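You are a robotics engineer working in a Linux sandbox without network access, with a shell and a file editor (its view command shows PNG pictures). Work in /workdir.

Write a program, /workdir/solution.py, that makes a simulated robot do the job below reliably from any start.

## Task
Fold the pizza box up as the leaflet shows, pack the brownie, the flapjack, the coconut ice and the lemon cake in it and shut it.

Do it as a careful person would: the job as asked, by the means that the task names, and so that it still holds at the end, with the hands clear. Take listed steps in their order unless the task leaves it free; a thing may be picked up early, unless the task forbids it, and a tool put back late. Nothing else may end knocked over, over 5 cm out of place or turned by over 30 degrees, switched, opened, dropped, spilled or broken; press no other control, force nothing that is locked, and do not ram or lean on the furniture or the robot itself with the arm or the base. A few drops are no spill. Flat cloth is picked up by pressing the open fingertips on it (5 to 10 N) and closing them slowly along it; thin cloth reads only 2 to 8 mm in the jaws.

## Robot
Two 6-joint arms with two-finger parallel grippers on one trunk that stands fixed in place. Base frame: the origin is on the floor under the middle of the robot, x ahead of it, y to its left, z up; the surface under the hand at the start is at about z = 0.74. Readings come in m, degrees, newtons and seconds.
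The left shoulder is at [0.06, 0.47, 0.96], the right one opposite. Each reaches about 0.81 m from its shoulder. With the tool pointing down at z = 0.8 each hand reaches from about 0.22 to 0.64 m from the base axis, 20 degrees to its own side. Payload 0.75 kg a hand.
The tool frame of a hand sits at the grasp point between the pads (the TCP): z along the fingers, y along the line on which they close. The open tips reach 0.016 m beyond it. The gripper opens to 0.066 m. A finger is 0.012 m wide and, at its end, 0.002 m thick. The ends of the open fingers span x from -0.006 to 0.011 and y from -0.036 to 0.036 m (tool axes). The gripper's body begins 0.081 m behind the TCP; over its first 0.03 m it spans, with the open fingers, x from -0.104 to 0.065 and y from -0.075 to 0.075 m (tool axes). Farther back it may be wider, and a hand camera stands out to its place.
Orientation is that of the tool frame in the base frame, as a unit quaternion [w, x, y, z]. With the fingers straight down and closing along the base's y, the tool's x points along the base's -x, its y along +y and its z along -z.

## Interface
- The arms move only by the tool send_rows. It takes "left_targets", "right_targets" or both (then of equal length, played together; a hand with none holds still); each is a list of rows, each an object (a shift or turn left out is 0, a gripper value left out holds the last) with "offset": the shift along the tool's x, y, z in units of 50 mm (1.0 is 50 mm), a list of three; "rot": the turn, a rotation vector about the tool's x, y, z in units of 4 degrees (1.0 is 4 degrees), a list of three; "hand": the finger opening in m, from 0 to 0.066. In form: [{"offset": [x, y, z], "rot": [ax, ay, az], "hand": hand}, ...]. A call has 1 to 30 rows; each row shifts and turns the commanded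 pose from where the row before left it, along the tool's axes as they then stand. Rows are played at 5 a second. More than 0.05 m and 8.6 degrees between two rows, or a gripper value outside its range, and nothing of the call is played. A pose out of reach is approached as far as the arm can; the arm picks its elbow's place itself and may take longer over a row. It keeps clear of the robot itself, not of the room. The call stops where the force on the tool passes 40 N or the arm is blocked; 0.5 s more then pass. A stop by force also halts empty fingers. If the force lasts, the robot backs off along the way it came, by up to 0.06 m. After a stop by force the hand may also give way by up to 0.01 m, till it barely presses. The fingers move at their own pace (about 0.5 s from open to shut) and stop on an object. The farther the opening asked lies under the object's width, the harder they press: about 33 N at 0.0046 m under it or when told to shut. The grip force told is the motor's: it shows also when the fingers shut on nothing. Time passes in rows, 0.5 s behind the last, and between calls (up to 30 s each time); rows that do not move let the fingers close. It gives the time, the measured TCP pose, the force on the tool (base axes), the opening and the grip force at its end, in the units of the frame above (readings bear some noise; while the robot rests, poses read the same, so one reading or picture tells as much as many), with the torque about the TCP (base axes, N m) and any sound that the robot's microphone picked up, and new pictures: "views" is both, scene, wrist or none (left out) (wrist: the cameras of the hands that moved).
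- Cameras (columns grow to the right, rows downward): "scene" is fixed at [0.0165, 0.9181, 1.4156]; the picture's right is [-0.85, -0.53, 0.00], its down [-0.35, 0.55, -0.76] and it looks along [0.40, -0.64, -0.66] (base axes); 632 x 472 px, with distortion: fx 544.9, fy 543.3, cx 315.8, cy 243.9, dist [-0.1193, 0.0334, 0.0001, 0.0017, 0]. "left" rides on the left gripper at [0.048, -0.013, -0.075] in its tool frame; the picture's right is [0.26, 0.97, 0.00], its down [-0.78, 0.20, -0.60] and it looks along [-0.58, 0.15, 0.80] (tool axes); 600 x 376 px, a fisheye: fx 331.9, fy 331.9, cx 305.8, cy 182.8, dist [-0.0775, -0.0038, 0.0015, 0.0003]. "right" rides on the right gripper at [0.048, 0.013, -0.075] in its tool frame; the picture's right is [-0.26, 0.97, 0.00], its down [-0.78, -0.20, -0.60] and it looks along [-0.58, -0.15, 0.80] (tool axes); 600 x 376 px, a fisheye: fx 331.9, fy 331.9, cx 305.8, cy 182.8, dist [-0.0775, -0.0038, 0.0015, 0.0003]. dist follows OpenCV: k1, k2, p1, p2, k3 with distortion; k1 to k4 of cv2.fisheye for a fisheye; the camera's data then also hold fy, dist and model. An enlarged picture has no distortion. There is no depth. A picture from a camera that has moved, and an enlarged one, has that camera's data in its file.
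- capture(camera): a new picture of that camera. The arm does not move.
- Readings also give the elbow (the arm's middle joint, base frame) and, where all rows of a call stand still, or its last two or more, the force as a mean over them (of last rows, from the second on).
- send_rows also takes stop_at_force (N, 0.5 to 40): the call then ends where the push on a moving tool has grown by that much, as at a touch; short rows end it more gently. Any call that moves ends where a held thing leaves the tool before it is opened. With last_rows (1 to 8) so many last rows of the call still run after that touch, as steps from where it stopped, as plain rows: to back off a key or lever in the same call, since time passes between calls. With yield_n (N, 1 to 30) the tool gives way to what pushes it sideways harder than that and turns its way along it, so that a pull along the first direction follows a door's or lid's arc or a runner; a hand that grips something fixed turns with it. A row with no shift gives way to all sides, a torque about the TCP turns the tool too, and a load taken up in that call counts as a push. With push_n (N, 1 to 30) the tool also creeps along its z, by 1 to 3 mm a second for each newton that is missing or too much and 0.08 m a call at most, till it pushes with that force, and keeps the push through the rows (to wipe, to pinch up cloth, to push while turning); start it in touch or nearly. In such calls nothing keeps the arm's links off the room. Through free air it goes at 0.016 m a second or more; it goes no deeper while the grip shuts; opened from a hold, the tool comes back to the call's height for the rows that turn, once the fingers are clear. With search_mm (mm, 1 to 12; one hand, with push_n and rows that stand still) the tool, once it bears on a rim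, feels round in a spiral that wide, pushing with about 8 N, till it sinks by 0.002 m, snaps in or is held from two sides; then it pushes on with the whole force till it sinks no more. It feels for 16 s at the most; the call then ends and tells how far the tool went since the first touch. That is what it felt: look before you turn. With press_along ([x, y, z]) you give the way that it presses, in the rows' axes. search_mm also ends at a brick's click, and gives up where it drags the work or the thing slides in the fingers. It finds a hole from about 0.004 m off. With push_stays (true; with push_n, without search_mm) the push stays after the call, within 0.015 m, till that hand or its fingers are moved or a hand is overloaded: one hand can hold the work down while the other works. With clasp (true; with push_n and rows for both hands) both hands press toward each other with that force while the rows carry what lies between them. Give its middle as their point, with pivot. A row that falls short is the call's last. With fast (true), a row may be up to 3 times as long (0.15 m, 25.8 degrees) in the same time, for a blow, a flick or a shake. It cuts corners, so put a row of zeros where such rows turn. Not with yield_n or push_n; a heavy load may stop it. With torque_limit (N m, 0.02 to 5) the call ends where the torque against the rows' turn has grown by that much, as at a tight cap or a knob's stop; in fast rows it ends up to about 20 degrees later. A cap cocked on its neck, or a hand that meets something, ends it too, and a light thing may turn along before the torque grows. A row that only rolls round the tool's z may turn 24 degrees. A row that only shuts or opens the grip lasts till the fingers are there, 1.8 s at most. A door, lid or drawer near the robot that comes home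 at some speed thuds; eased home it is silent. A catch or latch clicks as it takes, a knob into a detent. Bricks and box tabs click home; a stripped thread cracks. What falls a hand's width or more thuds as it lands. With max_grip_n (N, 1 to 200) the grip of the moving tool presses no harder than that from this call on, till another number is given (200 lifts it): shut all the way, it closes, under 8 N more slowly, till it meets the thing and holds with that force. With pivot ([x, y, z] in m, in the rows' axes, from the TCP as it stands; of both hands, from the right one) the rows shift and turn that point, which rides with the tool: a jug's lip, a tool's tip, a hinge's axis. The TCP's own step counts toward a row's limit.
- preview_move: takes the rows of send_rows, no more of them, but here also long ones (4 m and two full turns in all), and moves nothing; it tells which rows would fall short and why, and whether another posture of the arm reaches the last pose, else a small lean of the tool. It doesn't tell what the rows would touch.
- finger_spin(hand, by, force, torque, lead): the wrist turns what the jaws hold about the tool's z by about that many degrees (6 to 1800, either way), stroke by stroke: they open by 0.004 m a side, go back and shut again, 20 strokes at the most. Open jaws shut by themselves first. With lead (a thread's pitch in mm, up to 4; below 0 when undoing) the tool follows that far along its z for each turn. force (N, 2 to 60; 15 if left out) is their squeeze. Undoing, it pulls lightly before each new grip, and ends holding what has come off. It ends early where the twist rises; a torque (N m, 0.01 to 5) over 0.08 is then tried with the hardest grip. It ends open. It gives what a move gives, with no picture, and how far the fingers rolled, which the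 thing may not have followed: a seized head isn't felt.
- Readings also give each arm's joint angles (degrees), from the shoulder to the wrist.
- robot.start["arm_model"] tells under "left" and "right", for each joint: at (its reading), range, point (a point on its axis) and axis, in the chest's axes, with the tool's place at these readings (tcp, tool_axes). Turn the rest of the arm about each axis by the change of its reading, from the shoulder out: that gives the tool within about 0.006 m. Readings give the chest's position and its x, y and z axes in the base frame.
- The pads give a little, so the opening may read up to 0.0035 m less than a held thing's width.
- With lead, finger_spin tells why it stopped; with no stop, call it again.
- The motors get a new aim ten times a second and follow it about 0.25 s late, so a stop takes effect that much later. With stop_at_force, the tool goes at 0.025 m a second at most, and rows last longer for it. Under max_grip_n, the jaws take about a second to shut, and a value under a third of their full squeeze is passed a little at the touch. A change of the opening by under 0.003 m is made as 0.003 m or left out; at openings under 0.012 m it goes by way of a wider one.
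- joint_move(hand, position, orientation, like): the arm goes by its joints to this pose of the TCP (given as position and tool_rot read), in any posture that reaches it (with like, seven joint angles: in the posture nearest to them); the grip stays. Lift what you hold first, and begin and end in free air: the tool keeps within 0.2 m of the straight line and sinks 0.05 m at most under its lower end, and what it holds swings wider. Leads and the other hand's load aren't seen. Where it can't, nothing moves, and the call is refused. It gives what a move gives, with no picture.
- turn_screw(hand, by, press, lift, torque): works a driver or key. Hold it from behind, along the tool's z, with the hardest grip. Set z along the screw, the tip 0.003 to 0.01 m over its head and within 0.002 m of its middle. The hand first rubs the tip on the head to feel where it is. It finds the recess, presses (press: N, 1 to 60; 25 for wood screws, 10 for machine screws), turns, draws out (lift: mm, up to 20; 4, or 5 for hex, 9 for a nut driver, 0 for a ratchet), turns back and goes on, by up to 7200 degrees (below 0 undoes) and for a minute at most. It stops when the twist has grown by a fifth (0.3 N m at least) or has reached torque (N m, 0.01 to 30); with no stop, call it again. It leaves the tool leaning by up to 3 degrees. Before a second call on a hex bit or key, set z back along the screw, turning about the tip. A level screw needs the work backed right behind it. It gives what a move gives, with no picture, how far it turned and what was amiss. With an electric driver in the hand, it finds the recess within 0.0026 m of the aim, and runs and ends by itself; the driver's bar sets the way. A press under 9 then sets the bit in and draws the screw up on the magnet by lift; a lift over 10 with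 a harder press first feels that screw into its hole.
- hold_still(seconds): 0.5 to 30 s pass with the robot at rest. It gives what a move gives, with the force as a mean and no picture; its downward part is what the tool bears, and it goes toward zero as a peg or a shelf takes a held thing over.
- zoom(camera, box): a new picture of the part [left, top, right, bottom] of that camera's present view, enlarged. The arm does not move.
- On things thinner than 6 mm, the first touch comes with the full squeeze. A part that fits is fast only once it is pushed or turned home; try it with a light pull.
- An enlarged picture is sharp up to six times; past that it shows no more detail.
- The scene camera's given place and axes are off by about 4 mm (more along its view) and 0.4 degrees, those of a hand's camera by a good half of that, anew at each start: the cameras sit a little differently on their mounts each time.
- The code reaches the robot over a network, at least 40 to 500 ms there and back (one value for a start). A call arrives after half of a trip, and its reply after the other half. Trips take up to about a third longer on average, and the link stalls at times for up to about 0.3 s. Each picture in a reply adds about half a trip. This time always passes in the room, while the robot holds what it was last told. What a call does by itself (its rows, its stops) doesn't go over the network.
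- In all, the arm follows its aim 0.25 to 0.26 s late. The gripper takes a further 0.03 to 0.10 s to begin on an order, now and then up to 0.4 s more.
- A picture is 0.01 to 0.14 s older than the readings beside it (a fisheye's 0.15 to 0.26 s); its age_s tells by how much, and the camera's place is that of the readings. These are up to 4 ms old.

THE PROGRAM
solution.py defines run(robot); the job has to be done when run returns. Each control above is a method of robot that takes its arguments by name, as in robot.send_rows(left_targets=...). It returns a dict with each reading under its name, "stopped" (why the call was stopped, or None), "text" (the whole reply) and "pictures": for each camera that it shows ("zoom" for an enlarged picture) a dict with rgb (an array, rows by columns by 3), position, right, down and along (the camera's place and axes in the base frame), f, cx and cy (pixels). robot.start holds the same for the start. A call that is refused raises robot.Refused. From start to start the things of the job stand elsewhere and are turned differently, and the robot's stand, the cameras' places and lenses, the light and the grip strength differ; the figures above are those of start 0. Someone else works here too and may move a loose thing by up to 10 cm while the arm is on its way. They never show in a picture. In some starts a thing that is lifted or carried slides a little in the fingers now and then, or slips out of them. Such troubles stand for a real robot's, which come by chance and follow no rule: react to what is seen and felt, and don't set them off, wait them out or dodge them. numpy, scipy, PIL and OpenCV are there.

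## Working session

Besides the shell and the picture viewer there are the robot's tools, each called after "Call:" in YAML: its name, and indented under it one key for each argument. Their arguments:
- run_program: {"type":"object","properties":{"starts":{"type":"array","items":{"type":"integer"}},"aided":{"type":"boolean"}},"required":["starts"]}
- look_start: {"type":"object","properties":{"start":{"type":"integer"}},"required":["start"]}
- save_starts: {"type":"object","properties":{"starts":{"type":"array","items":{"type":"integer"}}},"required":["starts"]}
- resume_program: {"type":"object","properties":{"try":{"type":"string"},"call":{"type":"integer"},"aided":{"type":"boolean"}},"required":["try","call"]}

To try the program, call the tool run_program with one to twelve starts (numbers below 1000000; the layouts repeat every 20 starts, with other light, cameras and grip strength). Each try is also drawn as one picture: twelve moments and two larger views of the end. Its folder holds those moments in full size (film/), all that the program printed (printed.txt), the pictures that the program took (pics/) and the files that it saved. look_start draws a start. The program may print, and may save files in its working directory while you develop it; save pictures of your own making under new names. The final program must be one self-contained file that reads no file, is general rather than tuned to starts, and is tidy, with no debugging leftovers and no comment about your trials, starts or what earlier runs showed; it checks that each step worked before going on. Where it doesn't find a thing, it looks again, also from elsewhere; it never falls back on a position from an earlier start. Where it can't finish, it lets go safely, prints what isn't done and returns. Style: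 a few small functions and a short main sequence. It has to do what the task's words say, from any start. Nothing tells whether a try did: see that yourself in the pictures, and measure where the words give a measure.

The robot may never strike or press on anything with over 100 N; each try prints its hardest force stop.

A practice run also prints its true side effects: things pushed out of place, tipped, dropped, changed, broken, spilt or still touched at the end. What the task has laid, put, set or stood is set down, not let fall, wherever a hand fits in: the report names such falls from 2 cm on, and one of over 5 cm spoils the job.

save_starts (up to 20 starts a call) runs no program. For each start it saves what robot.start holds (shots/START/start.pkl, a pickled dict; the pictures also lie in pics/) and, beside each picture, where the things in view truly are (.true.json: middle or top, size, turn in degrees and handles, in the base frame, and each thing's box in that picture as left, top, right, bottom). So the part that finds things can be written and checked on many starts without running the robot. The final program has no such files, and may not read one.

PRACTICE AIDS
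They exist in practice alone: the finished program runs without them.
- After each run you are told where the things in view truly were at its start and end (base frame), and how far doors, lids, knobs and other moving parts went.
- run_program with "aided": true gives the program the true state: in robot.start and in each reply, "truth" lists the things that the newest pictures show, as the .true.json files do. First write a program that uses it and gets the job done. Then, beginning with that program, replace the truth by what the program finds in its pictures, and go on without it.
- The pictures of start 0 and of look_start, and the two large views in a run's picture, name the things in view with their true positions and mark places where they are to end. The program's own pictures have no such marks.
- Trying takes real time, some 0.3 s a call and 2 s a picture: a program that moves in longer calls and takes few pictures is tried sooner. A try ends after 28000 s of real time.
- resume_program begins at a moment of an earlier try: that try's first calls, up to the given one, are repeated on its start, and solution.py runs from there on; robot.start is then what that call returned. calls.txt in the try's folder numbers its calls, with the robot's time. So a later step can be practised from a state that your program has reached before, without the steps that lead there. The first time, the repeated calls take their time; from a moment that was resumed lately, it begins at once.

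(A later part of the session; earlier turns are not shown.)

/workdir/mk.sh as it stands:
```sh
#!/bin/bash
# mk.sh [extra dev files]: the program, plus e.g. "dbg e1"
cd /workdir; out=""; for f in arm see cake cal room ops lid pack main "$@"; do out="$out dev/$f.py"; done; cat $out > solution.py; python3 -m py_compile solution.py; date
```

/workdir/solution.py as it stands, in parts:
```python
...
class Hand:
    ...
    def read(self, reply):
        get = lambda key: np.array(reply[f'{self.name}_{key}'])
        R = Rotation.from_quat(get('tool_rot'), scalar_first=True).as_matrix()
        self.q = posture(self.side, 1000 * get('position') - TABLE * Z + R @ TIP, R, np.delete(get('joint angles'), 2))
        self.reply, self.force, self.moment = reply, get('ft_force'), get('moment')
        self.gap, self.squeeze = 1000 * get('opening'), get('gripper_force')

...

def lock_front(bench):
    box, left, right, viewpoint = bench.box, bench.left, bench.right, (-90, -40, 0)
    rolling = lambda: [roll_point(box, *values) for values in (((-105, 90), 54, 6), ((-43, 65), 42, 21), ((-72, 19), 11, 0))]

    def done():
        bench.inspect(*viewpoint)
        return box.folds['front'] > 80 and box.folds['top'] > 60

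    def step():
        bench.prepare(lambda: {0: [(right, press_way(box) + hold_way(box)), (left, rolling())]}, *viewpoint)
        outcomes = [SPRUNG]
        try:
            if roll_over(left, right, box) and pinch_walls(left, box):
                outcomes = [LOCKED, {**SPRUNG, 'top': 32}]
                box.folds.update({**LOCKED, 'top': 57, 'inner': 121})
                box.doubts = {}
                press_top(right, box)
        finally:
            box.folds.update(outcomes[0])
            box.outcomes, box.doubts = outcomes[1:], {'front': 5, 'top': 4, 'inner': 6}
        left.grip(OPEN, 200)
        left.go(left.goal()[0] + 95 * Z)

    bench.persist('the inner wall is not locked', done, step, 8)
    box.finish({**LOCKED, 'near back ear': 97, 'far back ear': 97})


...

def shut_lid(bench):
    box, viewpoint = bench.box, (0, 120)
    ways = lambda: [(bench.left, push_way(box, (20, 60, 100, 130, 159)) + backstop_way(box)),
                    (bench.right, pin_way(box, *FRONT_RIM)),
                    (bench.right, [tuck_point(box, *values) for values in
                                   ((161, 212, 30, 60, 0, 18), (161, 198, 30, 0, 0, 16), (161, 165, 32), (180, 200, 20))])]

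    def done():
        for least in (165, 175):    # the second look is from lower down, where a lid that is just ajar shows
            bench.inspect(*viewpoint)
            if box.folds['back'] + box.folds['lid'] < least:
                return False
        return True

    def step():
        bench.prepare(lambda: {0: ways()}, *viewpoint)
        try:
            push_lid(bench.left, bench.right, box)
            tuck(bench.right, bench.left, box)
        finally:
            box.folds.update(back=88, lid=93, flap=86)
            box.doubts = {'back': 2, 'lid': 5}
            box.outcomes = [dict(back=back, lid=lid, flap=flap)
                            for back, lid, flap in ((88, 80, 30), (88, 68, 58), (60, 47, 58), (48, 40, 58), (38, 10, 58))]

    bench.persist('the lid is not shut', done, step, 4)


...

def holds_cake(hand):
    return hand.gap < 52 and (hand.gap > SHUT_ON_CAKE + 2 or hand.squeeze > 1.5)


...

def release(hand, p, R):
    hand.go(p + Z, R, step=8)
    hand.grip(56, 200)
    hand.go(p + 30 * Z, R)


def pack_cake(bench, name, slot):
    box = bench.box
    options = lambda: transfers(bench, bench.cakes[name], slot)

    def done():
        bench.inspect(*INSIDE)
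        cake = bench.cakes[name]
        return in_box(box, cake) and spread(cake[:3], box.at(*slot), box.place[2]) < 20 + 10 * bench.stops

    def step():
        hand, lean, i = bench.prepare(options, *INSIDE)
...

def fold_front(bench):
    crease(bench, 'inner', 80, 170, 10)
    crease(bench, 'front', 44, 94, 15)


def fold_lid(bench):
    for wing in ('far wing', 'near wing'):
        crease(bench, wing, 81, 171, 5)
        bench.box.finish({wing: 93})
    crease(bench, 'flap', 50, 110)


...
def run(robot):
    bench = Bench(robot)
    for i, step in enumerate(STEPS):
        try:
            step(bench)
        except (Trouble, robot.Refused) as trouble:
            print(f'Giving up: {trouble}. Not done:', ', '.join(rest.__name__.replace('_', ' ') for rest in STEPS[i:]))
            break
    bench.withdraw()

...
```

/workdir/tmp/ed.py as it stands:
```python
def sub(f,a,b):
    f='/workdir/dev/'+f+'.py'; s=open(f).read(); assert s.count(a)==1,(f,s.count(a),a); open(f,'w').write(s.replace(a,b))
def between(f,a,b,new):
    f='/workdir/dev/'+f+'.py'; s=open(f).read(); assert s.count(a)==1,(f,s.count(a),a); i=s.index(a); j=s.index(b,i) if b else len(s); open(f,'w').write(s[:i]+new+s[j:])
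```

```bash
cd /workdir && cat > tmp/e.py <<'E'
from ed import *
sub('main','''        except (Trouble, robot.Refused) as trouble:''','''        except Exception as trouble:''')
sub('main','''def fold_front(bench):
''','''def fold_front(bench):
    """Crease the inner wall, then the front wall, so that both can be taken hold of."""
''')
sub('main','''def fold_lid(bench):
''','''def fold_lid(bench):
    """Turn the lid's wings and its flap in."""
''')
sub('pack','''def holds_cake(hand):
''','''def holds_cake(hand):
    """Empty fingers shut as far as they were told, with no force."""
''')
sub('pack','''def pack_cake(bench, name, slot):
''','''def pack_cake(bench, name, slot):
    """Carry a cake to its slot, again if it slips out or ends elsewhere; if the way is blocked, it is put back."""
''')
sub('pack','''def release(hand, p, R):
''','''def release(hand, p, R):
    """Set the cake down at p and lift the fingers clear."""
''')
sub('ops','''def lock_front(bench):
''','''def lock_front(bench):
    """Roll the inner wall over the front ears and press its tabs home."""
''')
sub('lid','''def shut_lid(bench):
''','''def shut_lid(bench):
    """Shut the lid with its wings and its flap inside the walls."""
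''')
E
cd tmp && python3 e.py; cd ..; ./mk.sh; python3 -m pyflakes solution.py 2>&1 | head; python3 -m pycodestyle --max-line-length=135 solution.py 2>&1 | head; awk '{ if (length($0) > 128) print NR": "length($0) }' solution.py | head -20; wc -l solution.py; grep -n "open(\|pickle\|print(\|log(" solution.py; grep -n -B3 "^# ------" solution.py | grep -v '^[0-9]*-$' | grep -v "^--" | cut -c1-100; python3 - <<'E'
import ast,re
s=open('/workdir/solution.py').read(); t=ast.parse(s)
names=[n.name for n in ast.walk(t) if isinstance(n,(ast.FunctionDef,ast.ClassDef))]+[x.id for n in t.body if isinstance(n,ast.Assign) for g in n.targets for x in ast.walk(g) if isinstance(x,ast.Name)]
print([n for n in names if len(re.findall(r'\b'+n+r'\b',s))<2])
print(sorted(((n.end_lineno-n.lineno+1,n.name) for n in ast.walk(t) if isinstance(n,ast.FunctionDef)),reverse=True)[:8])
E
```

```text
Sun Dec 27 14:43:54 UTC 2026
python3.13: No module named pyflakes
python3.13: No module named pycodestyle
254: 132
275: 129
470: 130
546: 133
784: 133
1094: 137
1243: 130
1283: 138
1394: 131
1566 solution.py
566:    red, green, blue = np.moveaxis(np.log(view.rgb + 8), 2, 0)
1564:            print(f'Giving up: {trouble}. Not done:', ', '.join(rest.__name__.replace('_', ' ') for rest in STEPS[i:]))
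55-    return np.array(values, float)
58:# ------------------------------------------------------------------ arms
299-        return View(self.robot.capture(camera=self.name)['pictures'][self.name], self)
302:# ------------------------------------------------------------------ the box as hinged panels
417-        return which, p[which], away[which]
420:# ------------------------------------------------------------------ seeing the box
554-        return False
557:# ------------------------------------------------------------------ seeing the cakes
600-    return {name: cake for name, (cake, _) in found.items()}, np.mean([match for _, match in fou
603:# ------------------------------------------------------------------ calibration
668-    raise Trouble('the flat box is not to be seen clearly')
671:# ------------------------------------------------------------------ finding room
849-        raise Trouble(what)
852:# ------------------------------------------------------------------ creasing a panel with one h
1054-        crease(bench, name, 75, 139, 15)
1057:# ------------------------------------------------------------------ the ears and the front
1221-    box.finish({**LOCKED, 'near back ear': 97, 'far back ear': 97})
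1224:# ------------------------------------------------------------------ the lid
1356-    bench.persist('the lid is not shut', done, step, 4)
1359:# ------------------------------------------------------------------ the cakes
1524-    bench.filled.append(slot)
1527:# ------------------------------------------------------------------ the job
[]
[(37, 'crease'), (32, 'pack_cake'), (27, 'shut_lid'), (27, 'raise_lid'), (27, 'fold_ear'), (26, 'take'), (26, 'lock_front'), (25, 'roll_over')]
```

Call:
run_program:
  starts: [300,301,302,303,304,305,306,307,316,319,312,315]

```text
start 300: the program ran to its end; ended at 1698 s after 1044 calls; force stops 1, the hardest at 40 N; side effects: none; picture: runs/085_start300/film.png
truly, at the start (base frame, m): pizza box middle [0.404, 0.283, 0.741], turned -12.0 degrees; brownie middle [0.478, -0.174, 0.759], turned -91.0 degrees; pizza box inside top [0.404, 0.285, 0.743], turned -12.0 degrees; flapjack middle [0.479, -0.088, 0.759], turned -89.0 degrees; coconut ice middle [0.378, -0.174, 0.759], turned -87.0 degrees; lemon cake middle [0.379, -0.088, 0.759], turned -90.0 degrees; pizza box front wall middle [0.38, 0.168, 0.741], turned to -0.0 degrees (shut 90.0, open 0.0); pizza box wall top middle [0.374, 0.14, 0.741], turned to -0.0 degrees (shut 90.0, open 0.0); pizza box left front ear middle [0.27, 0.191, 0.741], turned to -0.0 degrees (shut 90.0, open 0.0); pizza box inner wall middle [0.368, 0.112, 0.741], turned to 0.0 degrees (shut 90.0, open 0.0); pizza box left side middle [0.294, 0.306, 0.741], turned to 0.0 degrees (shut 90.0, open 0.0); square cake slab middle [0.428, -0.131, 0.744], turned -90.0 degrees; pizza box right front ear middle [0.49, 0.146, 0.741], turned to -0.0 degrees (shut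 90.0, open 0.0); pizza box right side middle [0.514, 0.261, 0.741], turned to 0.0 degrees (shut 90.0, open 0.0); pizza box back wall middle [0.428, 0.398, 0.741], turned to -0.0 degrees (shut 90.0, open 0.0); pizza box left back ear middle [0.318, 0.42, 0.741], turned to 0.0 degrees (shut 90.0, open 0.0)
truly, at the end (base frame, m): pizza box middle [0.303, 0.055, 0.741], turned 7.0 degrees; feeding bottle middle [0.49, -0.63, 0.793], turned -90.0 degrees; pizza box back wall middle [0.291, 0.147, 0.767], turned to 87.7 degrees (shut 90.0, open 0.0); square cake slab middle [0.428, -0.131, 0.744], turned -90.0 degrees; feeding bottle middle [0.49, -0.72, 0.793], turned -110.0 degrees; pizza box wall top middle [0.313, -0.033, 0.793], turned to 77.8 degrees (shut 90.0, open 0.0); pizza box lid middle [0.302, 0.062, 0.789], turned to 94.5 degrees (shut 90.0, open 0.0); pizza box front wall middle [0.314, -0.036, 0.767], turned to 89.6 degrees (shut 90.0, open 0.0); pizza box inner wall middle [0.313, -0.029, 0.769], turned to 101.2 degrees (shut 90.0, open 0.0); pizza box right side middle [0.389, 0.065, 0.767], turned to 89.6 degrees (shut 90.0, open 0.0); pizza box left lid wing middle [0.221, 0.049, 0.769], turned to 91.0 degrees (shut 90.0, open 0.0)
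truly, parts that move: pizza box front wall turns from 90 (shut) to 0 (open) degrees: -0 at the start, -2.3 to 91.7 on the way, 89.6 at the end; pizza box wall top turns from 90 (shut) to 0 (open) degrees: -0 at the start, -0.2 to 81.1 on the way, 77.8 at the end; pizza box left front ear turns from 90 (shut) to 0 (open) degrees: -0 at the start, -2.6 to 142 on the way, 89.6 at the end; pizza box inner wall turns from 90 (shut) to 0 (open) degrees: 0 at the start, -0.3 to 145 on the way, 101.2 at the end; pizza box left side turns from 90 (shut) to 0 (open) degrees: 0 at the start, 0 to 133.5 on the way, 89.7 at the end; pizza box right front ear turns from 90 (shut) to 0 (open) degrees: -0 at the start, -8.9 to 142.4 on the way, 89.6 at the end; pizza box right side turns from 90 (shut) to 0 (open) degrees: 0 at the start, 0 to 138.9 on the way, 89.6 at the end; pizza box back wall turns from 90 (shut) to 0 (open) degrees: -0 at the start, -1.1 to 90.7 on the way, 87.7 at the end

start 301: the program ran to its end; ended at 2082 s after 1088 calls; force stops 3, the hardest at 40 N; side effects: none; picture: runs/085_start301/film.png
truly, at the start (base frame, m): pizza box middle [0.352, 0.281, 0.741], turned -17.0 degrees; brownie middle [0.522, -0.01, 0.759], turned 0.0 degrees; pizza box inside top [0.353, 0.283, 0.743], turned -17.0 degrees; flapjack middle [0.436, -0.011, 0.759], turned 2.0 degrees; coconut ice middle [0.523, -0.11, 0.759], turned 4.0 degrees; lemon cake middle [0.437, -0.111, 0.759], turned 1.0 degrees; pizza box back wall middle [0.386, 0.393, 0.741], turned to -0.0 degrees (shut 90.0, open 0.0); pizza box right back ear middle [0.493, 0.361, 0.741], turned to 0.0 degrees (shut 90.0, open 0.0); pizza box right side middle [0.46,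 0.249, 0.741], turned to 0.0 degrees (shut 90.0, open 0.0); pizza box left back ear middle [0.278, 0.425, 0.741], turned to 0.0 degrees (shut 90.0, open 0.0); pizza box left side middle [0.245, 0.313, 0.741], turned to 0.0 degrees (shut 90.0, open 0.0); leaflet middle [0.671, 0.273, 0.873], turned -89.0 degrees; pizza box lid middle [0.418, 0.501, 0.741], turned to 0.0 degrees (shut 90.0, open 0.0); pizza box inner wall middle [0.302, 0.114, 0.741], turned to 0.0 degrees (shut 90.0, open 0.0); pizza box right lid wing middle [0.517, 0.475, 0.741], turned to 0.0 degrees (shut 90.0, open 0.0); pizza box front wall middle [0.319, 0.169, 0.741], turned to -0.0 degrees (shut 90.0, open 0.0)
truly, at the end (base frame, m): pizza box middle [0.315, 0.094, 0.741], turned -15.0 degrees; feeding bottle middle [0.44, -0.58, 0.793], turned -90.0 degrees; feeding bottle middle [0.44, -0.67, 0.793], turned -110.0 degrees; pizza box back wall middle [0.34, 0.183, 0.767], turned to 87.7 degrees (shut 90.0, open 0.0); pizza box left lid wing middle [0.239, 0.12, 0.769], turned to 94.5 degrees (shut 90.0, open 0.0); pizza box lid middle [0.317, 0.101, 0.789], turned to 94.4 degrees (shut 90.0, open 0.0); pizza box left side middle [0.231, 0.117, 0.767], turned to 89.6 degrees (shut 90.0, open 0.0); feeding bottle middle [0.44, -0.76, 0.793], turned -70.0 degrees; pizza box right lid wing middle [0.394, 0.077, 0.769], turned to 92.1 degrees (shut 90.0, open 0.0); pizza box right side middle [0.398, 0.071, 0.767], turned to 89.6 degrees (shut 90.0, open 0.0)
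truly, parts that move: pizza box back wall turns from 90 (shut) to 0 (open) degrees: -0 at the start, -0.5 to 90.7 on the way, 87.7 at the end; pizza box right back ear turns from 90 (shut) to 0 (open) degrees: 0 at the start, -6.5 to 163.4 on the way, 89.8 at the end; pizza box right side turns from 90 (shut) to 0 (open) degrees: 0 at the start, 0 to 137.8 on the way, 89.6 at the end; pizza box left back ear turns from 90 (shut) to 0 (open) degrees: 0 at the start, -2.3 to 163.4 on the way, 89.9 at the end; pizza box left side turns from 90 (shut) to 0 (open) degrees: 0 at the start, 0 to 135.5 on the way, 89.6 at the end; pizza box lid turns from 90 (shut) to 0 (open) degrees: 0 at the start, -0.1 to 94.4 on the way, 94.4 at the end; pizza box inner wall turns from 90 (shut) to 0 (open) degrees: 0 at the start, -0.3 to 146.6 on the way, 103.5 at the end; pizza box right lid wing turns from 90 (shut) to 0 (open) degrees: 0 at the start, 0 to 155.5 on the way, 92.1 at the end

start 302: the program ran to its end; ended at 1744 s after 989 calls; force stops 0; side effects: none; picture: runs/085_start302/film.png
truly, at the start (base frame, m): pizza box middle [0.401, 0.159, 0.742], turned -8.0 degrees; brownie middle [0.351, -0.092, 0.759], turned 58.0 degrees; pizza box inside top [0.401, 0.161, 0.743], turned -8.0 degrees; flapjack middle [0.306, -0.165, 0.759], turned 60.0 degrees; coconut ice middle [0.436, -0.144, 0.759], turned 62.0 degrees; lemon cake middle [0.391, -0.218, 0.759], turned 59.0 degrees; pizza box left front ear middle [0.274, 0.058, 0.742], turned to 0.0 degrees (shut 90.0, open 0.0); pizza box front wall middle [0.386, 0.043, 0.742], turned to -0.0 degrees (shut 90.0, open 0.0); square cake slab middle [0.371, -0.155, 0.744], turned 59.0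 degrees; pizza box wall top middle [0.382, 0.015, 0.742], turned to -0.0 degrees (shut 90.0, open 0.0); pizza box left side middle [0.29, 0.174, 0.742], turned to -0.0 degrees (shut 90.0, open 0.0); pizza box inner wall middle [0.378, -0.014, 0.742], turned to 0.0 degrees (shut 90.0, open 0.0); pizza box right front ear middle [0.497, 0.028, 0.742], turned to 0.0 degrees (shut 90.0, open 0.0); pizza box right side middle [0.512, 0.145, 0.742], turned to 0.0 degrees (shut 90.0, open 0.0); pizza box left back ear middle [0.306, 0.29, 0.742], turned to 0.0 degrees (shut 90.0, open 0.0); pizza box back wall middle [0.417, 0.276, 0.742], turned to 0.0 degrees (shut 90.0, open 0.0)
truly, at the end (base frame, m): pizza box middle [0.32, 0.079, 0.741], turned -17.0 degrees; square cake slab middle [0.371, -0.155, 0.744], turned 59.0 degrees; feeding bottle middle [0.44, -0.68, 0.793], turned -90.0 degrees; pizza box back wall middle [0.346, 0.168, 0.767], turned to 87.7 degrees (shut 90.0, open 0.0); pizza box left side middle [0.237, 0.104, 0.767], turned to 89.5 degrees (shut 90.0, open 0.0); pizza box lid middle [0.322, 0.086, 0.79], turned to 94.2 degrees (shut 90.0, open 0.0); feeding bottle middle [0.44, -0.77, 0.793], turned -110.0 degrees; pizza box wall top middle [0.294, -0.006, 0.793], turned to 76.4 degrees (shut 90.0, open 0.0)
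truly, parts that move: pizza box left front ear turns from 90 (shut) to 0 (open) degrees: 0 at the start, -4 to 141.8 on the way, 89.6 at the end; pizza box front wall turns from 90 (shut) to 0 (open) degrees: -0 at the start, -1.7 to 91 on the way, 89.6 at the end; pizza box wall top turns from 90 (shut) to 0 (open) degrees: -0 at the start, -0.2 to 80.2 on the way, 76.4 at the end; pizza box left side turns from 90 (shut) to 0 (open) degrees: -0 at the start, -0 to 136.9 on the way, 89.5 at the end; pizza box inner wall turns from 90 (shut) to 0 (open) degrees: 0 at the start, 0 to 147 on the way, 102.7 at the end; pizza box right front ear turns from 90 (shut) to 0 (open) degrees: 0 at the start, -9.7 to 140.4 on the way, 89.6 at the end; pizza box right side turns from 90 (shut) to 0 (open) degrees: 0 at the start, 0 to 139.2 on the way, 89.5 at the end; pizza box left back ear turns from 90 (shut) to 0 (open) degrees: 0 at the start, -4 to 162.8 on the way, 89.8 at the end

start 303: the program ran to its end; ended at 1496 s after 983 calls; force stops 0; side effects: none; picture: runs/085_start303/film.png
truly, at the start (base frame, m): pizza box middle [0.483, 0.297, 0.741], turned 21.0 degrees; brownie middle [0.426, -0.059, 0.759], turned 72.0 degrees; pizza box inside top [0.482, 0.298, 0.743], turned 21.0 degrees; flapjack middle [0.399, -0.14, 0.759], turned 73.0 degrees; coconut ice middle [0.521, -0.089, 0.759], turned 76.0 degrees; lemon cake middle [0.495, -0.171, 0.759], turned 72.0 degrees; square cake slab middle [0.46, -0.115, 0.744], turned 72.0 degrees; pizza box left front ear middle [0.419, 0.147, 0.741], turned to -0.0 degrees (shut 90.0, open 0.0); pizza box left side middle [0.378, 0.257, 0.741], turned to 0.0 degrees (shut 90.0,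 open 0.0); pizza box front wall middle [0.524, 0.187, 0.741], turned to -0.0 degrees (shut 90.0, open 0.0); pizza box wall top middle [0.534, 0.16, 0.741], turned to -0.0 degrees (shut 90.0, open 0.0); pizza box left back ear middle [0.337, 0.367, 0.741], turned to 0.0 degrees (shut 90.0, open 0.0); pizza box inner wall middle [0.544, 0.133, 0.741], turned to 0.0 degrees (shut 90.0, open 0.0)
truly, at the end (base frame, m): pizza box middle [0.328, 0.087, 0.741], turned -1.0 degrees; pizza box back wall middle [0.331, 0.18, 0.767], turned to 87.8 degrees (shut 90.0, open 0.0); feeding bottle middle [0.54, -0.58, 0.793], turned -90.0 degrees; pizza box lid middle [0.329, 0.094, 0.789], turned to 94.2 degrees (shut 90.0, open 0.0); feeding bottle middle [0.54, -0.67, 0.793], turned -110.0 degrees; pizza box left side middle [0.242, 0.089, 0.767], turned to 89.5 degrees (shut 90.0, open 0.0); square cake slab middle [0.46, -0.115, 0.744], turned 72.0 degrees; pizza box right side middle [0.415, 0.085, 0.767], turned to 89.5 degrees (shut 90.0, open 0.0); pizza box wall top middle [0.326, -0.001, 0.793], turned to 76.0 degrees (shut 90.0, open 0.0)
truly, parts that move: pizza box left front ear turns from 90 (shut) to 0 (open) degrees: -0 at the start, -25.9 to 142.3 on the way, 89.6 at the end; pizza box left side turns from 90 (shut) to 0 (open) degrees: 0 at the start, 0 to 145.6 on the way, 89.5 at the end; pizza box front wall turns from 90 (shut) to 0 (open) degrees: -0 at the start, -2.9 to 92.9 on the way, 89.7 at the end; pizza box wall top turns from 90 (shut) to 0 (open) degrees: -0 at the start, -0.7 to 80.1 on the way, 76 at the end; pizza box left back ear turns from 90 (shut) to 0 (open) degrees: 0 at the start, -25.8 to 163.5 on the way, 89.5 at the end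; pizza box inner wall turns from 90 (shut) to 0 (open) degrees: 0 at the start, -0.2 to 151.2 on the way, 103.3 at the end; pizza box back wall turns from 90 (shut) to 0 (open) degrees: -0 at the start, -1.3 to 90.7 on the way, 87.8 at the end; pizza box left lid wing turns from 90 (shut) to 0 (open) degrees: 0 at the start, 0 to 157.5 on the way, 93 at the end

start 304: the program ran to its end; ended at 1600 s after 1109 calls; force stops 0; side effects: none; picture: runs/085_start304/film.png
truly, at the start (base frame, m): pizza box middle [0.412, 0.158, 0.741], turned -8.0 degrees; brownie middle [0.534, -0.253, 0.759], turned -173.0 degrees; pizza box inside top [0.412, 0.159, 0.743], turned -8.0 degrees; flapjack middle [0.619, -0.242, 0.759], turned -172.0 degrees; coconut ice middle [0.522, -0.154, 0.759], turned -170.0 degrees; lemon cake middle [0.607, -0.143, 0.759], turned -173.0 degrees; pizza box front wall middle [0.395, 0.042, 0.741], turned to -0.0 degrees (shut 90.0, open 0.0); pizza box left front ear middle [0.284, 0.057, 0.741], turned to -0.0 degrees (shut 90.0, open 0.0); pizza box wall top middle [0.391, 0.013, 0.741], turned to -0.0 degrees (shut 90.0, open 0.0); pizza box inner wall middle [0.387, -0.015, 0.741], turned to 0.0 degrees (shut 90.0, open 0.0); pizza box left side middle [0.301, 0.174, 0.741], turned to 0.0 degrees (shut 90.0, open 0.0); pizza box right front ear middle [0.506, 0.025, 0.741], turned to -0.0 degrees (shut 90.0, open 0.0); pizza box right side middle [0.523, 0.142, 0.741], turned to 0.0 degrees (shut 90.0, open 0.0); pizza box back wall middle [0.429, 0.274, 0.741], turned to -0.0 degrees (shut 90.0, open 0.0); pizza box left back ear middle [0.318, 0.289, 0.741], turned to 0.0 degrees (shut 90.0, open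 0.0); pizza box right back ear middle [0.54, 0.257, 0.741], turned to 0.0 degrees (shut 90.0, open 0.0)
truly, at the end (base frame, m): pizza box middle [0.356, 0.034, 0.741], turned -7.0 degrees; pizza box inside top [0.356, 0.035, 0.743], turned -7.0 degrees; pizza box wall top middle [0.345, -0.054, 0.793], turned to 77.1 degrees (shut 90.0, open 0.0); pizza box back wall middle [0.367, 0.126, 0.767], turned to 87.7 degrees (shut 90.0, open 0.0); pizza box front wall middle [0.344, -0.058, 0.767], turned to 89.6 degrees (shut 90.0, open 0.0); pizza box inner wall middle [0.345, -0.051, 0.769], turned to 102.0 degrees (shut 90.0, open 0.0); square cake slab middle [0.57, -0.198, 0.744], turned -173.0 degrees; pizza box left lid wing middle [0.277, 0.047, 0.77], turned to 97.8 degrees (shut 90.0, open 0.0); pizza box lid middle [0.356, 0.041, 0.79], turned to 94.2 degrees (shut 90.0, open 0.0); pizza box left side middle [0.27, 0.044, 0.767], turned to 89.5 degrees (shut 90.0, open 0.0)
truly, parts that move: pizza box front wall turns from 90 (shut) to 0 (open) degrees: -0 at the start, -2.4 to 90.6 on the way, 89.6 at the end; pizza box left front ear turns from 90 (shut) to 0 (open) degrees: -0 at the start, -4.5 to 141.2 on the way, 89.6 at the end; pizza box wall top turns from 90 (shut) to 0 (open) degrees: -0 at the start, -0.2 to 81.5 on the way, 77.1 at the end; pizza box inner wall turns from 90 (shut) to 0 (open) degrees: 0 at the start, -0.4 to 150 on the way, 102 at the end; pizza box left side turns from 90 (shut) to 0 (open) degrees: 0 at the start, 0 to 137 on the way, 89.5 at the end; pizza box right front ear turns from 90 (shut) to 0 (open) degrees: -0 at the start, -22.1 to 142.3 on the way, 89.6 at the end; pizza box right side turns from 90 (shut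) to 0 (open) degrees: 0 at the start, 0 to 144.7 on the way, 89.6 at the end; pizza box back wall turns from 90 (shut) to 0 (open) degrees: -0 at the start, -1.1 to 90.7 on the way, 87.7 at the end

start 305: the program ran to its end; ended at 1640 s after 1031 calls; force stops 2, the hardest at 41 N; side effects: none; picture: runs/085_start305/film.png
truly, at the start (base frame, m): pizza box middle [0.361, 0.29, 0.741], turned -7.0 degrees; brownie middle [0.432, -0.156, 0.759], turned -169.0 degrees; pizza box inside top [0.362, 0.291, 0.743], turned -7.0 degrees; flapjack middle [0.516, -0.14, 0.759], turned -168.0 degrees; coconut ice middle [0.412, -0.058, 0.759], turned -165.0 degrees; lemon cake middle [0.497, -0.041, 0.759], turned -169.0 degrees; pizza box right side middle [0.473, 0.276, 0.741], turned to 0.0 degrees (shut 90.0, open 0.0); pizza box front wall middle [0.348, 0.173, 0.741], turned to -0.0 degrees (shut 90.0, open 0.0); pizza box right front ear middle [0.459, 0.16, 0.741], turned to -0.0 degrees (shut 90.0, open 0.0); pizza box wall top middle [0.344, 0.145, 0.741], turned to -0.0 degrees (shut 90.0, open 0.0); pizza box inner wall middle [0.341, 0.116, 0.741], turned to 0.0 degrees (shut 90.0, open 0.0); pizza box back wall middle [0.375, 0.406, 0.741], turned to -0.0 degrees (shut 90.0, open 0.0); pizza box right back ear middle [0.486, 0.392, 0.741], turned to 0.0 degrees (shut 90.0, open 0.0); pizza box left side middle [0.25, 0.303, 0.741], turned to 0.0 degrees (shut 90.0, open 0.0); pizza box left front ear middle [0.236, 0.186, 0.741], turned to -0.0 degrees (shut 90.0, open 0.0); square cake slab middle [0.464, -0.099, 0.744], turned -169.0 degrees
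truly, at the end (base frame, m): pizza box middle [0.292, 0.079, 0.741], turned 8.0 degrees; feeding bottle middle [0.49, -0.58, 0.793], turned -90.0 degrees; pizza box back wall middle [0.279, 0.171, 0.767], turned to 87.8 degrees (shut 90.0, open 0.0); feeding bottle middle [0.49, -0.67, 0.793], turned -110.0 degrees; pizza box lid middle [0.291, 0.086, 0.789], turned to 94.4 degrees (shut 90.0, open 0.0); square cake slab middle [0.464, -0.099, 0.744], turned -169.0 degrees; pizza box right lid wing middle [0.372, 0.095, 0.769], turned to 91.4 degrees (shut 90.0, open 0.0); pizza box right side middle [0.378, 0.091, 0.767], turned to 89.6 degrees (shut 90.0, open 0.0); pizza box wall top middle [0.304, -0.008, 0.793], turned to 74.5 degrees (shut 90.0, open 0.0); pizza box left side middle [0.206, 0.067, 0.767], turned to 89.6 degrees (shut 90.0, open 0.0); pizza box front wall middle [0.305, -0.012, 0.767], turned to 89.8 degrees (shut 90.0, open 0.0); feeding bottle middle [0.49, -0.76, 0.793], turned -70.0 degrees; pizza box inner wall middle [0.304, -0.005, 0.769], turned to 105.7 degrees (shut 90.0, open 0.0); leaflet middle [0.681, 0.377, 0.873], turned -96.0 degrees
truly, parts that move: pizza box right side turns from 90 (shut) to 0 (open) degrees: 0 at the start, 0 to 139.3 on the way, 89.6 at the end; pizza box front wall turns from 90 (shut) to 0 (open) degrees: -0 at the start, -1.5 to 93 on the way, 89.8 at the end; pizza box right front ear turns from 90 (shut) to 0 (open) degrees: -0 at the start, -9.7 to 140.3 on the way, 89.6 at the end; pizza box wall top turns from 90 (shut) to 0 (open) degrees: -0 at the start, -0.4 to 80.3 on the way, 74.5 at the end; pizza box inner wall turns from 90 (shut) to 0 (open) degrees: 0 at the start, -0.6 to 154.8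 on the way, 105.7 at the end; pizza box back wall turns from 90 (shut) to 0 (open) degrees: -0 at the start, -0.8 to 90.7 on the way, 87.8 at the end; pizza box right back ear turns from 90 (shut) to 0 (open) degrees: 0 at the start, -9.7 to 163.2 on the way, 90 at the end; pizza box left side turns from 90 (shut) to 0 (open) degrees: 0 at the start, 0 to 136.4 on the way, 89.6 at the end

start 306: the program ran to its end; ended at 1798 s after 991 calls; force stops 1, the hardest at 40 N; side effects: none; picture: runs/085_start306/film.png
truly, at the start (base frame, m): pizza box middle [0.29, 0.121, 0.741], turned -19.0 degrees; brownie middle [0.414, -0.094, 0.759], turned 24.0 degrees; pizza box inside top [0.29, 0.123, 0.743], turned -19.0 degrees; flapjack middle [0.336, -0.13, 0.759], turned 26.0 degrees; coconut ice middle [0.456, -0.185, 0.759], turned 28.0 degrees; lemon cake middle [0.378, -0.221, 0.759], turned 25.0 degrees; pizza box right side middle [0.396, 0.085, 0.741], turned to 0.0 degrees (shut 90.0, open 0.0); pizza box right front ear middle [0.358, -0.026, 0.741], turned to -0.0 degrees (shut 90.0, open 0.0); pizza box front wall middle [0.252, 0.01, 0.741], turned to -0.0 degrees (shut 90.0, open 0.0); pizza box right back ear middle [0.433, 0.196, 0.741], turned to 0.0 degrees (shut 90.0, open 0.0); pizza box back wall middle [0.327, 0.232, 0.741], turned to -0.0 degrees (shut 90.0, open 0.0); pizza box wall top middle [0.243, -0.018, 0.741], turned to -0.0 degrees (shut 90.0, open 0.0); pizza box left side middle [0.183, 0.157, 0.741], turned to 0.0 degrees (shut 90.0, open 0.0); pizza box inner wall middle [0.234, -0.045, 0.741], turned to 0.0 degrees (shut 90.0, open 0.0); square cake slab middle [0.396, -0.157, 0.744], turned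 25.0 degrees; pizza box left front ear middle [0.146, 0.045, 0.741], turned to -0.0 degrees (shut 90.0, open 0.0)
truly, at the end (base frame, m): pizza box middle [0.308, 0.063, 0.741], turned 0.0 degrees; square cake slab middle [0.396, -0.157, 0.744], turned 25.0 degrees; feeding bottle middle [0.44, -0.68, 0.793], turned -90.0 degrees; pizza box back wall middle [0.308, 0.156, 0.767], turned to 87.7 degrees (shut 90.0, open 0.0); pizza box lid middle [0.308, 0.07, 0.789], turned to 94.3 degrees (shut 90.0, open 0.0); pizza box wall top middle [0.308, -0.025, 0.793], turned to 74.4 degrees (shut 90.0, open 0.0); feeding bottle middle [0.44, -0.77, 0.793], turned -110.0 degrees; pizza box front wall middle [0.308, -0.029, 0.767], turned to 89.8 degrees (shut 90.0, open 0.0); pizza box inner wall middle [0.308, -0.022, 0.769], turned to 105.8 degrees (shut 90.0, open 0.0); pizza box left side middle [0.221, 0.063, 0.767], turned to 89.6 degrees (shut 90.0, open 0.0); pizza box right side middle [0.395, 0.063, 0.767], turned to 89.6 degrees (shut 90.0, open 0.0)
truly, parts that move: pizza box right side turns from 90 (shut) to 0 (open) degrees: 0 at the start, 0 to 134.5 on the way, 89.6 at the end; pizza box right front ear turns from 90 (shut) to 0 (open) degrees: -0 at the start, -2.9 to 140.9 on the way, 89.6 at the end; pizza box front wall turns from 90 (shut) to 0 (open) degrees: -0 at the start, -0.7 to 90.5 on the way, 89.8 at the end; pizza box right back ear turns from 90 (shut) to 0 (open) degrees: 0 at the start, -4.1 to 163.9 on the way, 89.9 at the end; pizza box back wall turns from 90 (shut) to 0 (open) degrees: -0 at the start, -1.2 to 90.7 on the way, 87.7 at the end; pizza box wall top turns from 90 (shut) to 0 (open) degrees: -0 at the start, -0.3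 to 80.3 on the way, 74.4 at the end; pizza box left side turns from 90 (shut) to 0 (open) degrees: 0 at the start, 0 to 139.3 on the way, 89.6 at the end; pizza box inner wall turns from 90 (shut) to 0 (open) degrees: 0 at the start, -0.9 to 154.9 on the way, 105.8 at the end

start 307: the program ran to its end; ended at 1862 s after 1106 calls; force stops 0; side effects: none; picture: runs/085_start307/film.png
truly, at the start (base frame, m): pizza box middle [0.322, 0.216, 0.741], turned 16.0 degrees; brownie middle [0.452, -0.176, 0.759], turned 170.0 degrees; pizza box inside top [0.321, 0.218, 0.743], turned 16.0 degrees; flapjack middle [0.537, -0.19, 0.759], turned 172.0 degrees; coconut ice middle [0.468, -0.078, 0.759], turned 174.0 degrees; lemon cake middle [0.553, -0.092, 0.759], turned 171.0 degrees; pizza box right side middle [0.429, 0.248, 0.741], turned to 0.0 degrees (shut 90.0, open 0.0); pizza box front wall middle [0.354, 0.104, 0.741], turned to -0.0 degrees (shut 90.0, open 0.0); pizza box right front ear middle [0.462, 0.135, 0.741], turned to -0.0 degrees (shut 90.0, open 0.0); pizza box wall top middle [0.362, 0.076, 0.741], turned to -0.0 degrees (shut 90.0, open 0.0); pizza box back wall middle [0.289, 0.329, 0.741], turned to -0.0 degrees (shut 90.0, open 0.0); pizza box left side middle [0.214, 0.185, 0.741], turned to 0.0 degrees (shut 90.0, open 0.0); pizza box inner wall middle [0.37, 0.049, 0.741], turned to 0.0 degrees (shut 90.0, open 0.0); pizza box right back ear middle [0.397, 0.36, 0.741], turned to 0.0 degrees (shut 90.0, open 0.0); pizza box left front ear middle [0.247, 0.072, 0.741], turned to -0.0 degrees (shut 90.0, open 0.0); leaflet middle [0.601, 0.313, 0.873], turned -93.0 degrees
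truly, at the end (base frame, m): pizza box middle [0.313, 0.057, 0.741], turned -9.0 degrees; pizza box inside top [0.314, 0.059, 0.743], turned -9.0 degrees; feeding bottle middle [0.44, -0.68, 0.793], turned -90.0 degrees; pizza box back wall middle [0.327, 0.149, 0.767], turned to 87.7 degrees (shut 90.0, open 0.0); leaflet middle [0.601, 0.313, 0.873], turned -93.0 degrees; pizza box wall top middle [0.3, -0.03, 0.793], turned to 74.6 degrees (shut 90.0, open 0.0); square cake slab middle [0.503, -0.134, 0.744], turned 171.0 degrees; pizza box lid middle [0.314, 0.064, 0.79], turned to 93.7 degrees (shut 90.0, open 0.0); pizza box front wall middle [0.299, -0.034, 0.767], turned to 89.7 degrees (shut 90.0, open 0.0); pizza box inner wall middle [0.3, -0.027, 0.769], turned to 104.6 degrees (shut 90.0, open 0.0); pizza box left side middle [0.228, 0.07, 0.767], turned to 89.5 degrees (shut 90.0, open 0.0); feeding bottle middle [0.44, -0.77, 0.793], turned -110.0 degrees
truly, parts that move: pizza box right side turns from 90 (shut) to 0 (open) degrees: 0 at the start, 0 to 128.7 on the way, 89.5 at the end; pizza box front wall turns from 90 (shut) to 0 (open) degrees: -0 at the start, -1.4 to 93.5 on the way, 89.7 at the end; pizza box right front ear turns from 90 (shut) to 0 (open) degrees: -0 at the start, -0.2 to 142.5 on the way, 89.6 at the end; pizza box wall top turns from 90 (shut) to 0 (open) degrees: -0 at the start, -0.3 to 79.7 on the way, 74.6 at the end; pizza box back wall turns from 90 (shut) to 0 (open) degrees: -0 at the start, -1.1 to 90.7 on the way, 87.7 at the end; pizza box left side turns from 90 (shut) to 0 (open) degrees: 0 at the start, 0 to 136.2 on the way, 89.5 at the end; pizza box inner wall turns from 90 (shut) to 0 (open) degrees: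 0 at the start, -0.4 to 155.3 on the way, 104.6 at the end; pizza box right back ear turns from 90 (shut) to 0 (open) degrees: 0 at the start, -2.3 to 163.9 on the way, 90.3 at the end

start 316: the program ran to its end; ended at 1704 s after 1056 calls; force stops 0; side effects: none; picture: runs/085_start316/film.png
truly, at the start (base frame, m): pizza box middle [0.255, 0.065, 0.741], turned -6.0 degrees; brownie middle [0.355, -0.319, 0.759], turned -131.0 degrees; pizza box inside top [0.255, 0.067, 0.743], turned -6.0 degrees; flapjack middle [0.411, -0.254, 0.759], turned -130.0 degrees; coconut ice middle [0.279, -0.254, 0.759], turned -127.0 degrees; lemon cake middle [0.336, -0.188, 0.759], turned -131.0 degrees; pizza box front wall middle [0.242, -0.051, 0.741], turned to -0.0 degrees (shut 90.0, open 0.0); pizza box wall top middle [0.239, -0.08, 0.741], turned to -0.0 degrees (shut 90.0, open 0.0); pizza box right front ear middle [0.354, -0.063, 0.741], turned to -0.0 degrees (shut 90.0, open 0.0); pizza box inner wall middle [0.236, -0.108, 0.741], turned to 0.0 degrees (shut 90.0, open 0.0); pizza box right side middle [0.366, 0.053, 0.741], turned to 0.0 degrees (shut 90.0, open 0.0); pizza box left side middle [0.143, 0.078, 0.741], turned to -0.0 degrees (shut 90.0, open 0.0); square cake slab middle [0.345, -0.254, 0.744], turned -131.0 degrees; pizza box back wall middle [0.267, 0.182, 0.741], turned to -0.0 degrees (shut 90.0, open 0.0); pizza box right back ear middle [0.379, 0.169, 0.741], turned to 0.0 degrees (shut 90.0, open 0.0); pizza box left back ear middle [0.156, 0.194, 0.741], turned to 0.0 degrees (shut 90.0, open 0.0)
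truly, at the end (base frame, m): pizza box middle [0.332, 0.05, 0.741], turned -9.0 degrees; pizza box inside top [0.332, 0.052, 0.743], turned -9.0 degrees; square cake slab middle [0.345, -0.254, 0.744], turned -131.0 degrees; pizza box back wall middle [0.346, 0.142, 0.767], turned to 87.7 degrees (shut 90.0, open 0.0); leaflet middle [0.597, 0.265, 0.873], turned -83.0 degrees; feeding bottle middle [0.44, -0.73, 0.793], turned -90.0 degrees; pizza box wall top middle [0.318, -0.037, 0.793], turned to 74.7 degrees (shut 90.0, open 0.0); pizza box front wall middle [0.318, -0.04, 0.767], turned to 89.8 degrees (shut 90.0, open 0.0); pizza box inner wall middle [0.319, -0.034, 0.769], turned to 105.5 degrees (shut 90.0, open 0.0); pizza box lid flap middle [0.319, -0.03, 0.765], turned to 83.8 degrees (shut 90.0, open 0.0); pizza box lid middle [0.333, 0.057, 0.789], turned to 94.5 degrees (shut 90.0, open 0.0); pizza box left lid wing middle [0.254, 0.067, 0.769], turned to 97.3 degrees (shut 90.0, open 0.0); pizza box left side middle [0.246, 0.064, 0.767], turned to 89.6 degrees (shut 90.0, open 0.0)
truly, parts that move: pizza box front wall turns from 90 (shut) to 0 (open) degrees: -0 at the start, -1.8 to 90.6 on the way, 89.8 at the end; pizza box wall top turns from 90 (shut) to 0 (open) degrees: -0 at the start, -0.2 to 80.2 on the way, 74.7 at the end; pizza box right front ear turns from 90 (shut) to 0 (open) degrees: -0 at the start, -5.6 to 140.9 on the way, 89.6 at the end; pizza box inner wall turns from 90 (shut) to 0 (open) degrees: 0 at the start, -0.2 to 154.7 on the way, 105.5 at the end; pizza box right side turns from 90 (shut) to 0 (open) degrees: 0 at the start, 0 to 137.3 on the way, 89.6 at the end; pizza box left side turns from 90 (shut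) to 0 (open) degrees: -0 at the start, -0.2 to 138 on the way, 89.6 at the end; pizza box back wall turns from 90 (shut) to 0 (open) degrees: -0 at the start, -0.5 to 90.7 on the way, 87.7 at the end; pizza box right back ear turns from 90 (shut) to 0 (open) degrees: 0 at the start, -5.6 to 163.4 on the way, 89.9 at the end

start 319: the program ran to its end; ended at 1475 s after 946 calls; force stops 1, the hardest at 42 N; side effects: none; picture: runs/085_start319/film.png
truly, at the start (base frame, m): pizza box middle [0.308, 0.185, 0.741], turned 0.0 degrees; brownie middle [0.427, -0.08, 0.759], turned 60.0 degrees; pizza box inside top [0.308, 0.187, 0.743], turned 0.0 degrees; flapjack middle [0.385, -0.155, 0.759], turned 62.0 degrees; coconut ice middle [0.514, -0.129, 0.759], turned 64.0 degrees; lemon cake middle [0.472, -0.204, 0.759], turned 61.0 degrees; square cake slab middle [0.45, -0.142, 0.744], turned 61.0 degrees; pizza box front wall middle [0.308, 0.068, 0.741], turned to -0.0 degrees (shut 90.0, open 0.0); pizza box wall top middle [0.308, 0.039, 0.741], turned to -0.0 degrees (shut 90.0, open 0.0); pizza box right side middle [0.42, 0.185, 0.741], turned to 0.0 degrees (shut 90.0, open 0.0); pizza box right front ear middle [0.42, 0.068, 0.741], turned to -0.0 degrees (shut 90.0, open 0.0); pizza box inner wall middle [0.308, 0.01, 0.741], turned to 0.0 degrees (shut 90.0, open 0.0); pizza box left side middle [0.196, 0.185, 0.741], turned to 0.0 degrees (shut 90.0, open 0.0); pizza box left front ear middle [0.196, 0.067, 0.741], turned to -0.0 degrees (shut 90.0, open 0.0); pizza box back wall middle [0.308, 0.302, 0.741], turned to -0.0 degrees (shut 90.0, open 0.0); pizza box right back ear middle [0.42, 0.302, 0.741], turned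 to 0.0 degrees (shut 90.0, open 0.0)
truly, at the end (base frame, m): pizza box middle [0.332, 0.062, 0.741], turned -31.0 degrees; brownie middle [0.376, 0.066, 0.754], turned -30.0 degrees; pizza box inside top [0.333, 0.064, 0.743], turned -31.0 degrees; flapjack middle [0.322, 0.105, 0.754], turned -31.0 degrees; coconut ice middle [0.294, 0.054, 0.754], turned 149.0 degrees; lemon cake middle [0.472, -0.204, 0.759], turned 61.0 degrees; pizza box left lid wing middle [0.363, 0.268, 0.842], turned to 96.3 degrees (shut 90.0, open 0.0); pizza box lid flap middle [0.472, 0.295, 0.897], turned to 50.1 degrees (shut 90.0, open 0.0); pizza box lid middle [0.436, 0.235, 0.824], turned to -0.8 degrees (shut 90.0, open 0.0); pizza box left back ear middle [0.326, 0.165, 0.767], turned to 96.4 degrees (shut 90.0, open 0.0); feeding bottle middle [0.44, -0.68, 0.793], turned -90.0 degrees; pizza box right lid wing middle [0.502, 0.185, 0.842], turned to 89.8 degrees (shut 90.0, open 0.0); square cake slab middle [0.45, -0.142, 0.744], turned 61.0 degrees; pizza box back wall middle [0.39, 0.158, 0.757], turned to 37.5 degrees (shut 90.0, open 0.0); pizza box left side middle [0.258, 0.107, 0.767], turned to 89.3 degrees (shut 90.0, open 0.0); pizza box wall top middle [0.287, -0.014, 0.793], turned to 77.5 degrees (shut 90.0, open 0.0)
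truly, parts that move: pizza box front wall turns from 90 (shut) to 0 (open) degrees: -0 at the start, -1.9 to 90.5 on the way, 89.6 at the end; pizza box wall top turns from 90 (shut) to 0 (open) degrees: -0 at the start, -0.3 to 79.9 on the way, 77.5 at the end; pizza box right side turns from 90 (shut) to 0 (open) degrees: 0 at the start, 0 to 134.9 on the way, 88.6 at the end; pizza box right front ear turns from 90 (shut) to 0 (open) degrees: -0 at the start, -2.5 to 140.5 on the way, 89.6 at the end; pizza box inner wall turns from 90 (shut) to 0 (open) degrees: 0 at the start, -0.2 to 151.5 on the way, 101.6 at the end; pizza box left side turns from 90 (shut) to 0 (open) degrees: 0 at the start, 0 to 138.4 on the way, 89.3 at the end; pizza box left front ear turns from 90 (shut) to 0 (open) degrees: -0 at the start, -8.2 to 141.9 on the way, 89.6 at the end; pizza box back wall turns from 90 (shut) to 0 (open) degrees: -0 at the start, -1 to 38 on the way, 37.5 at the end
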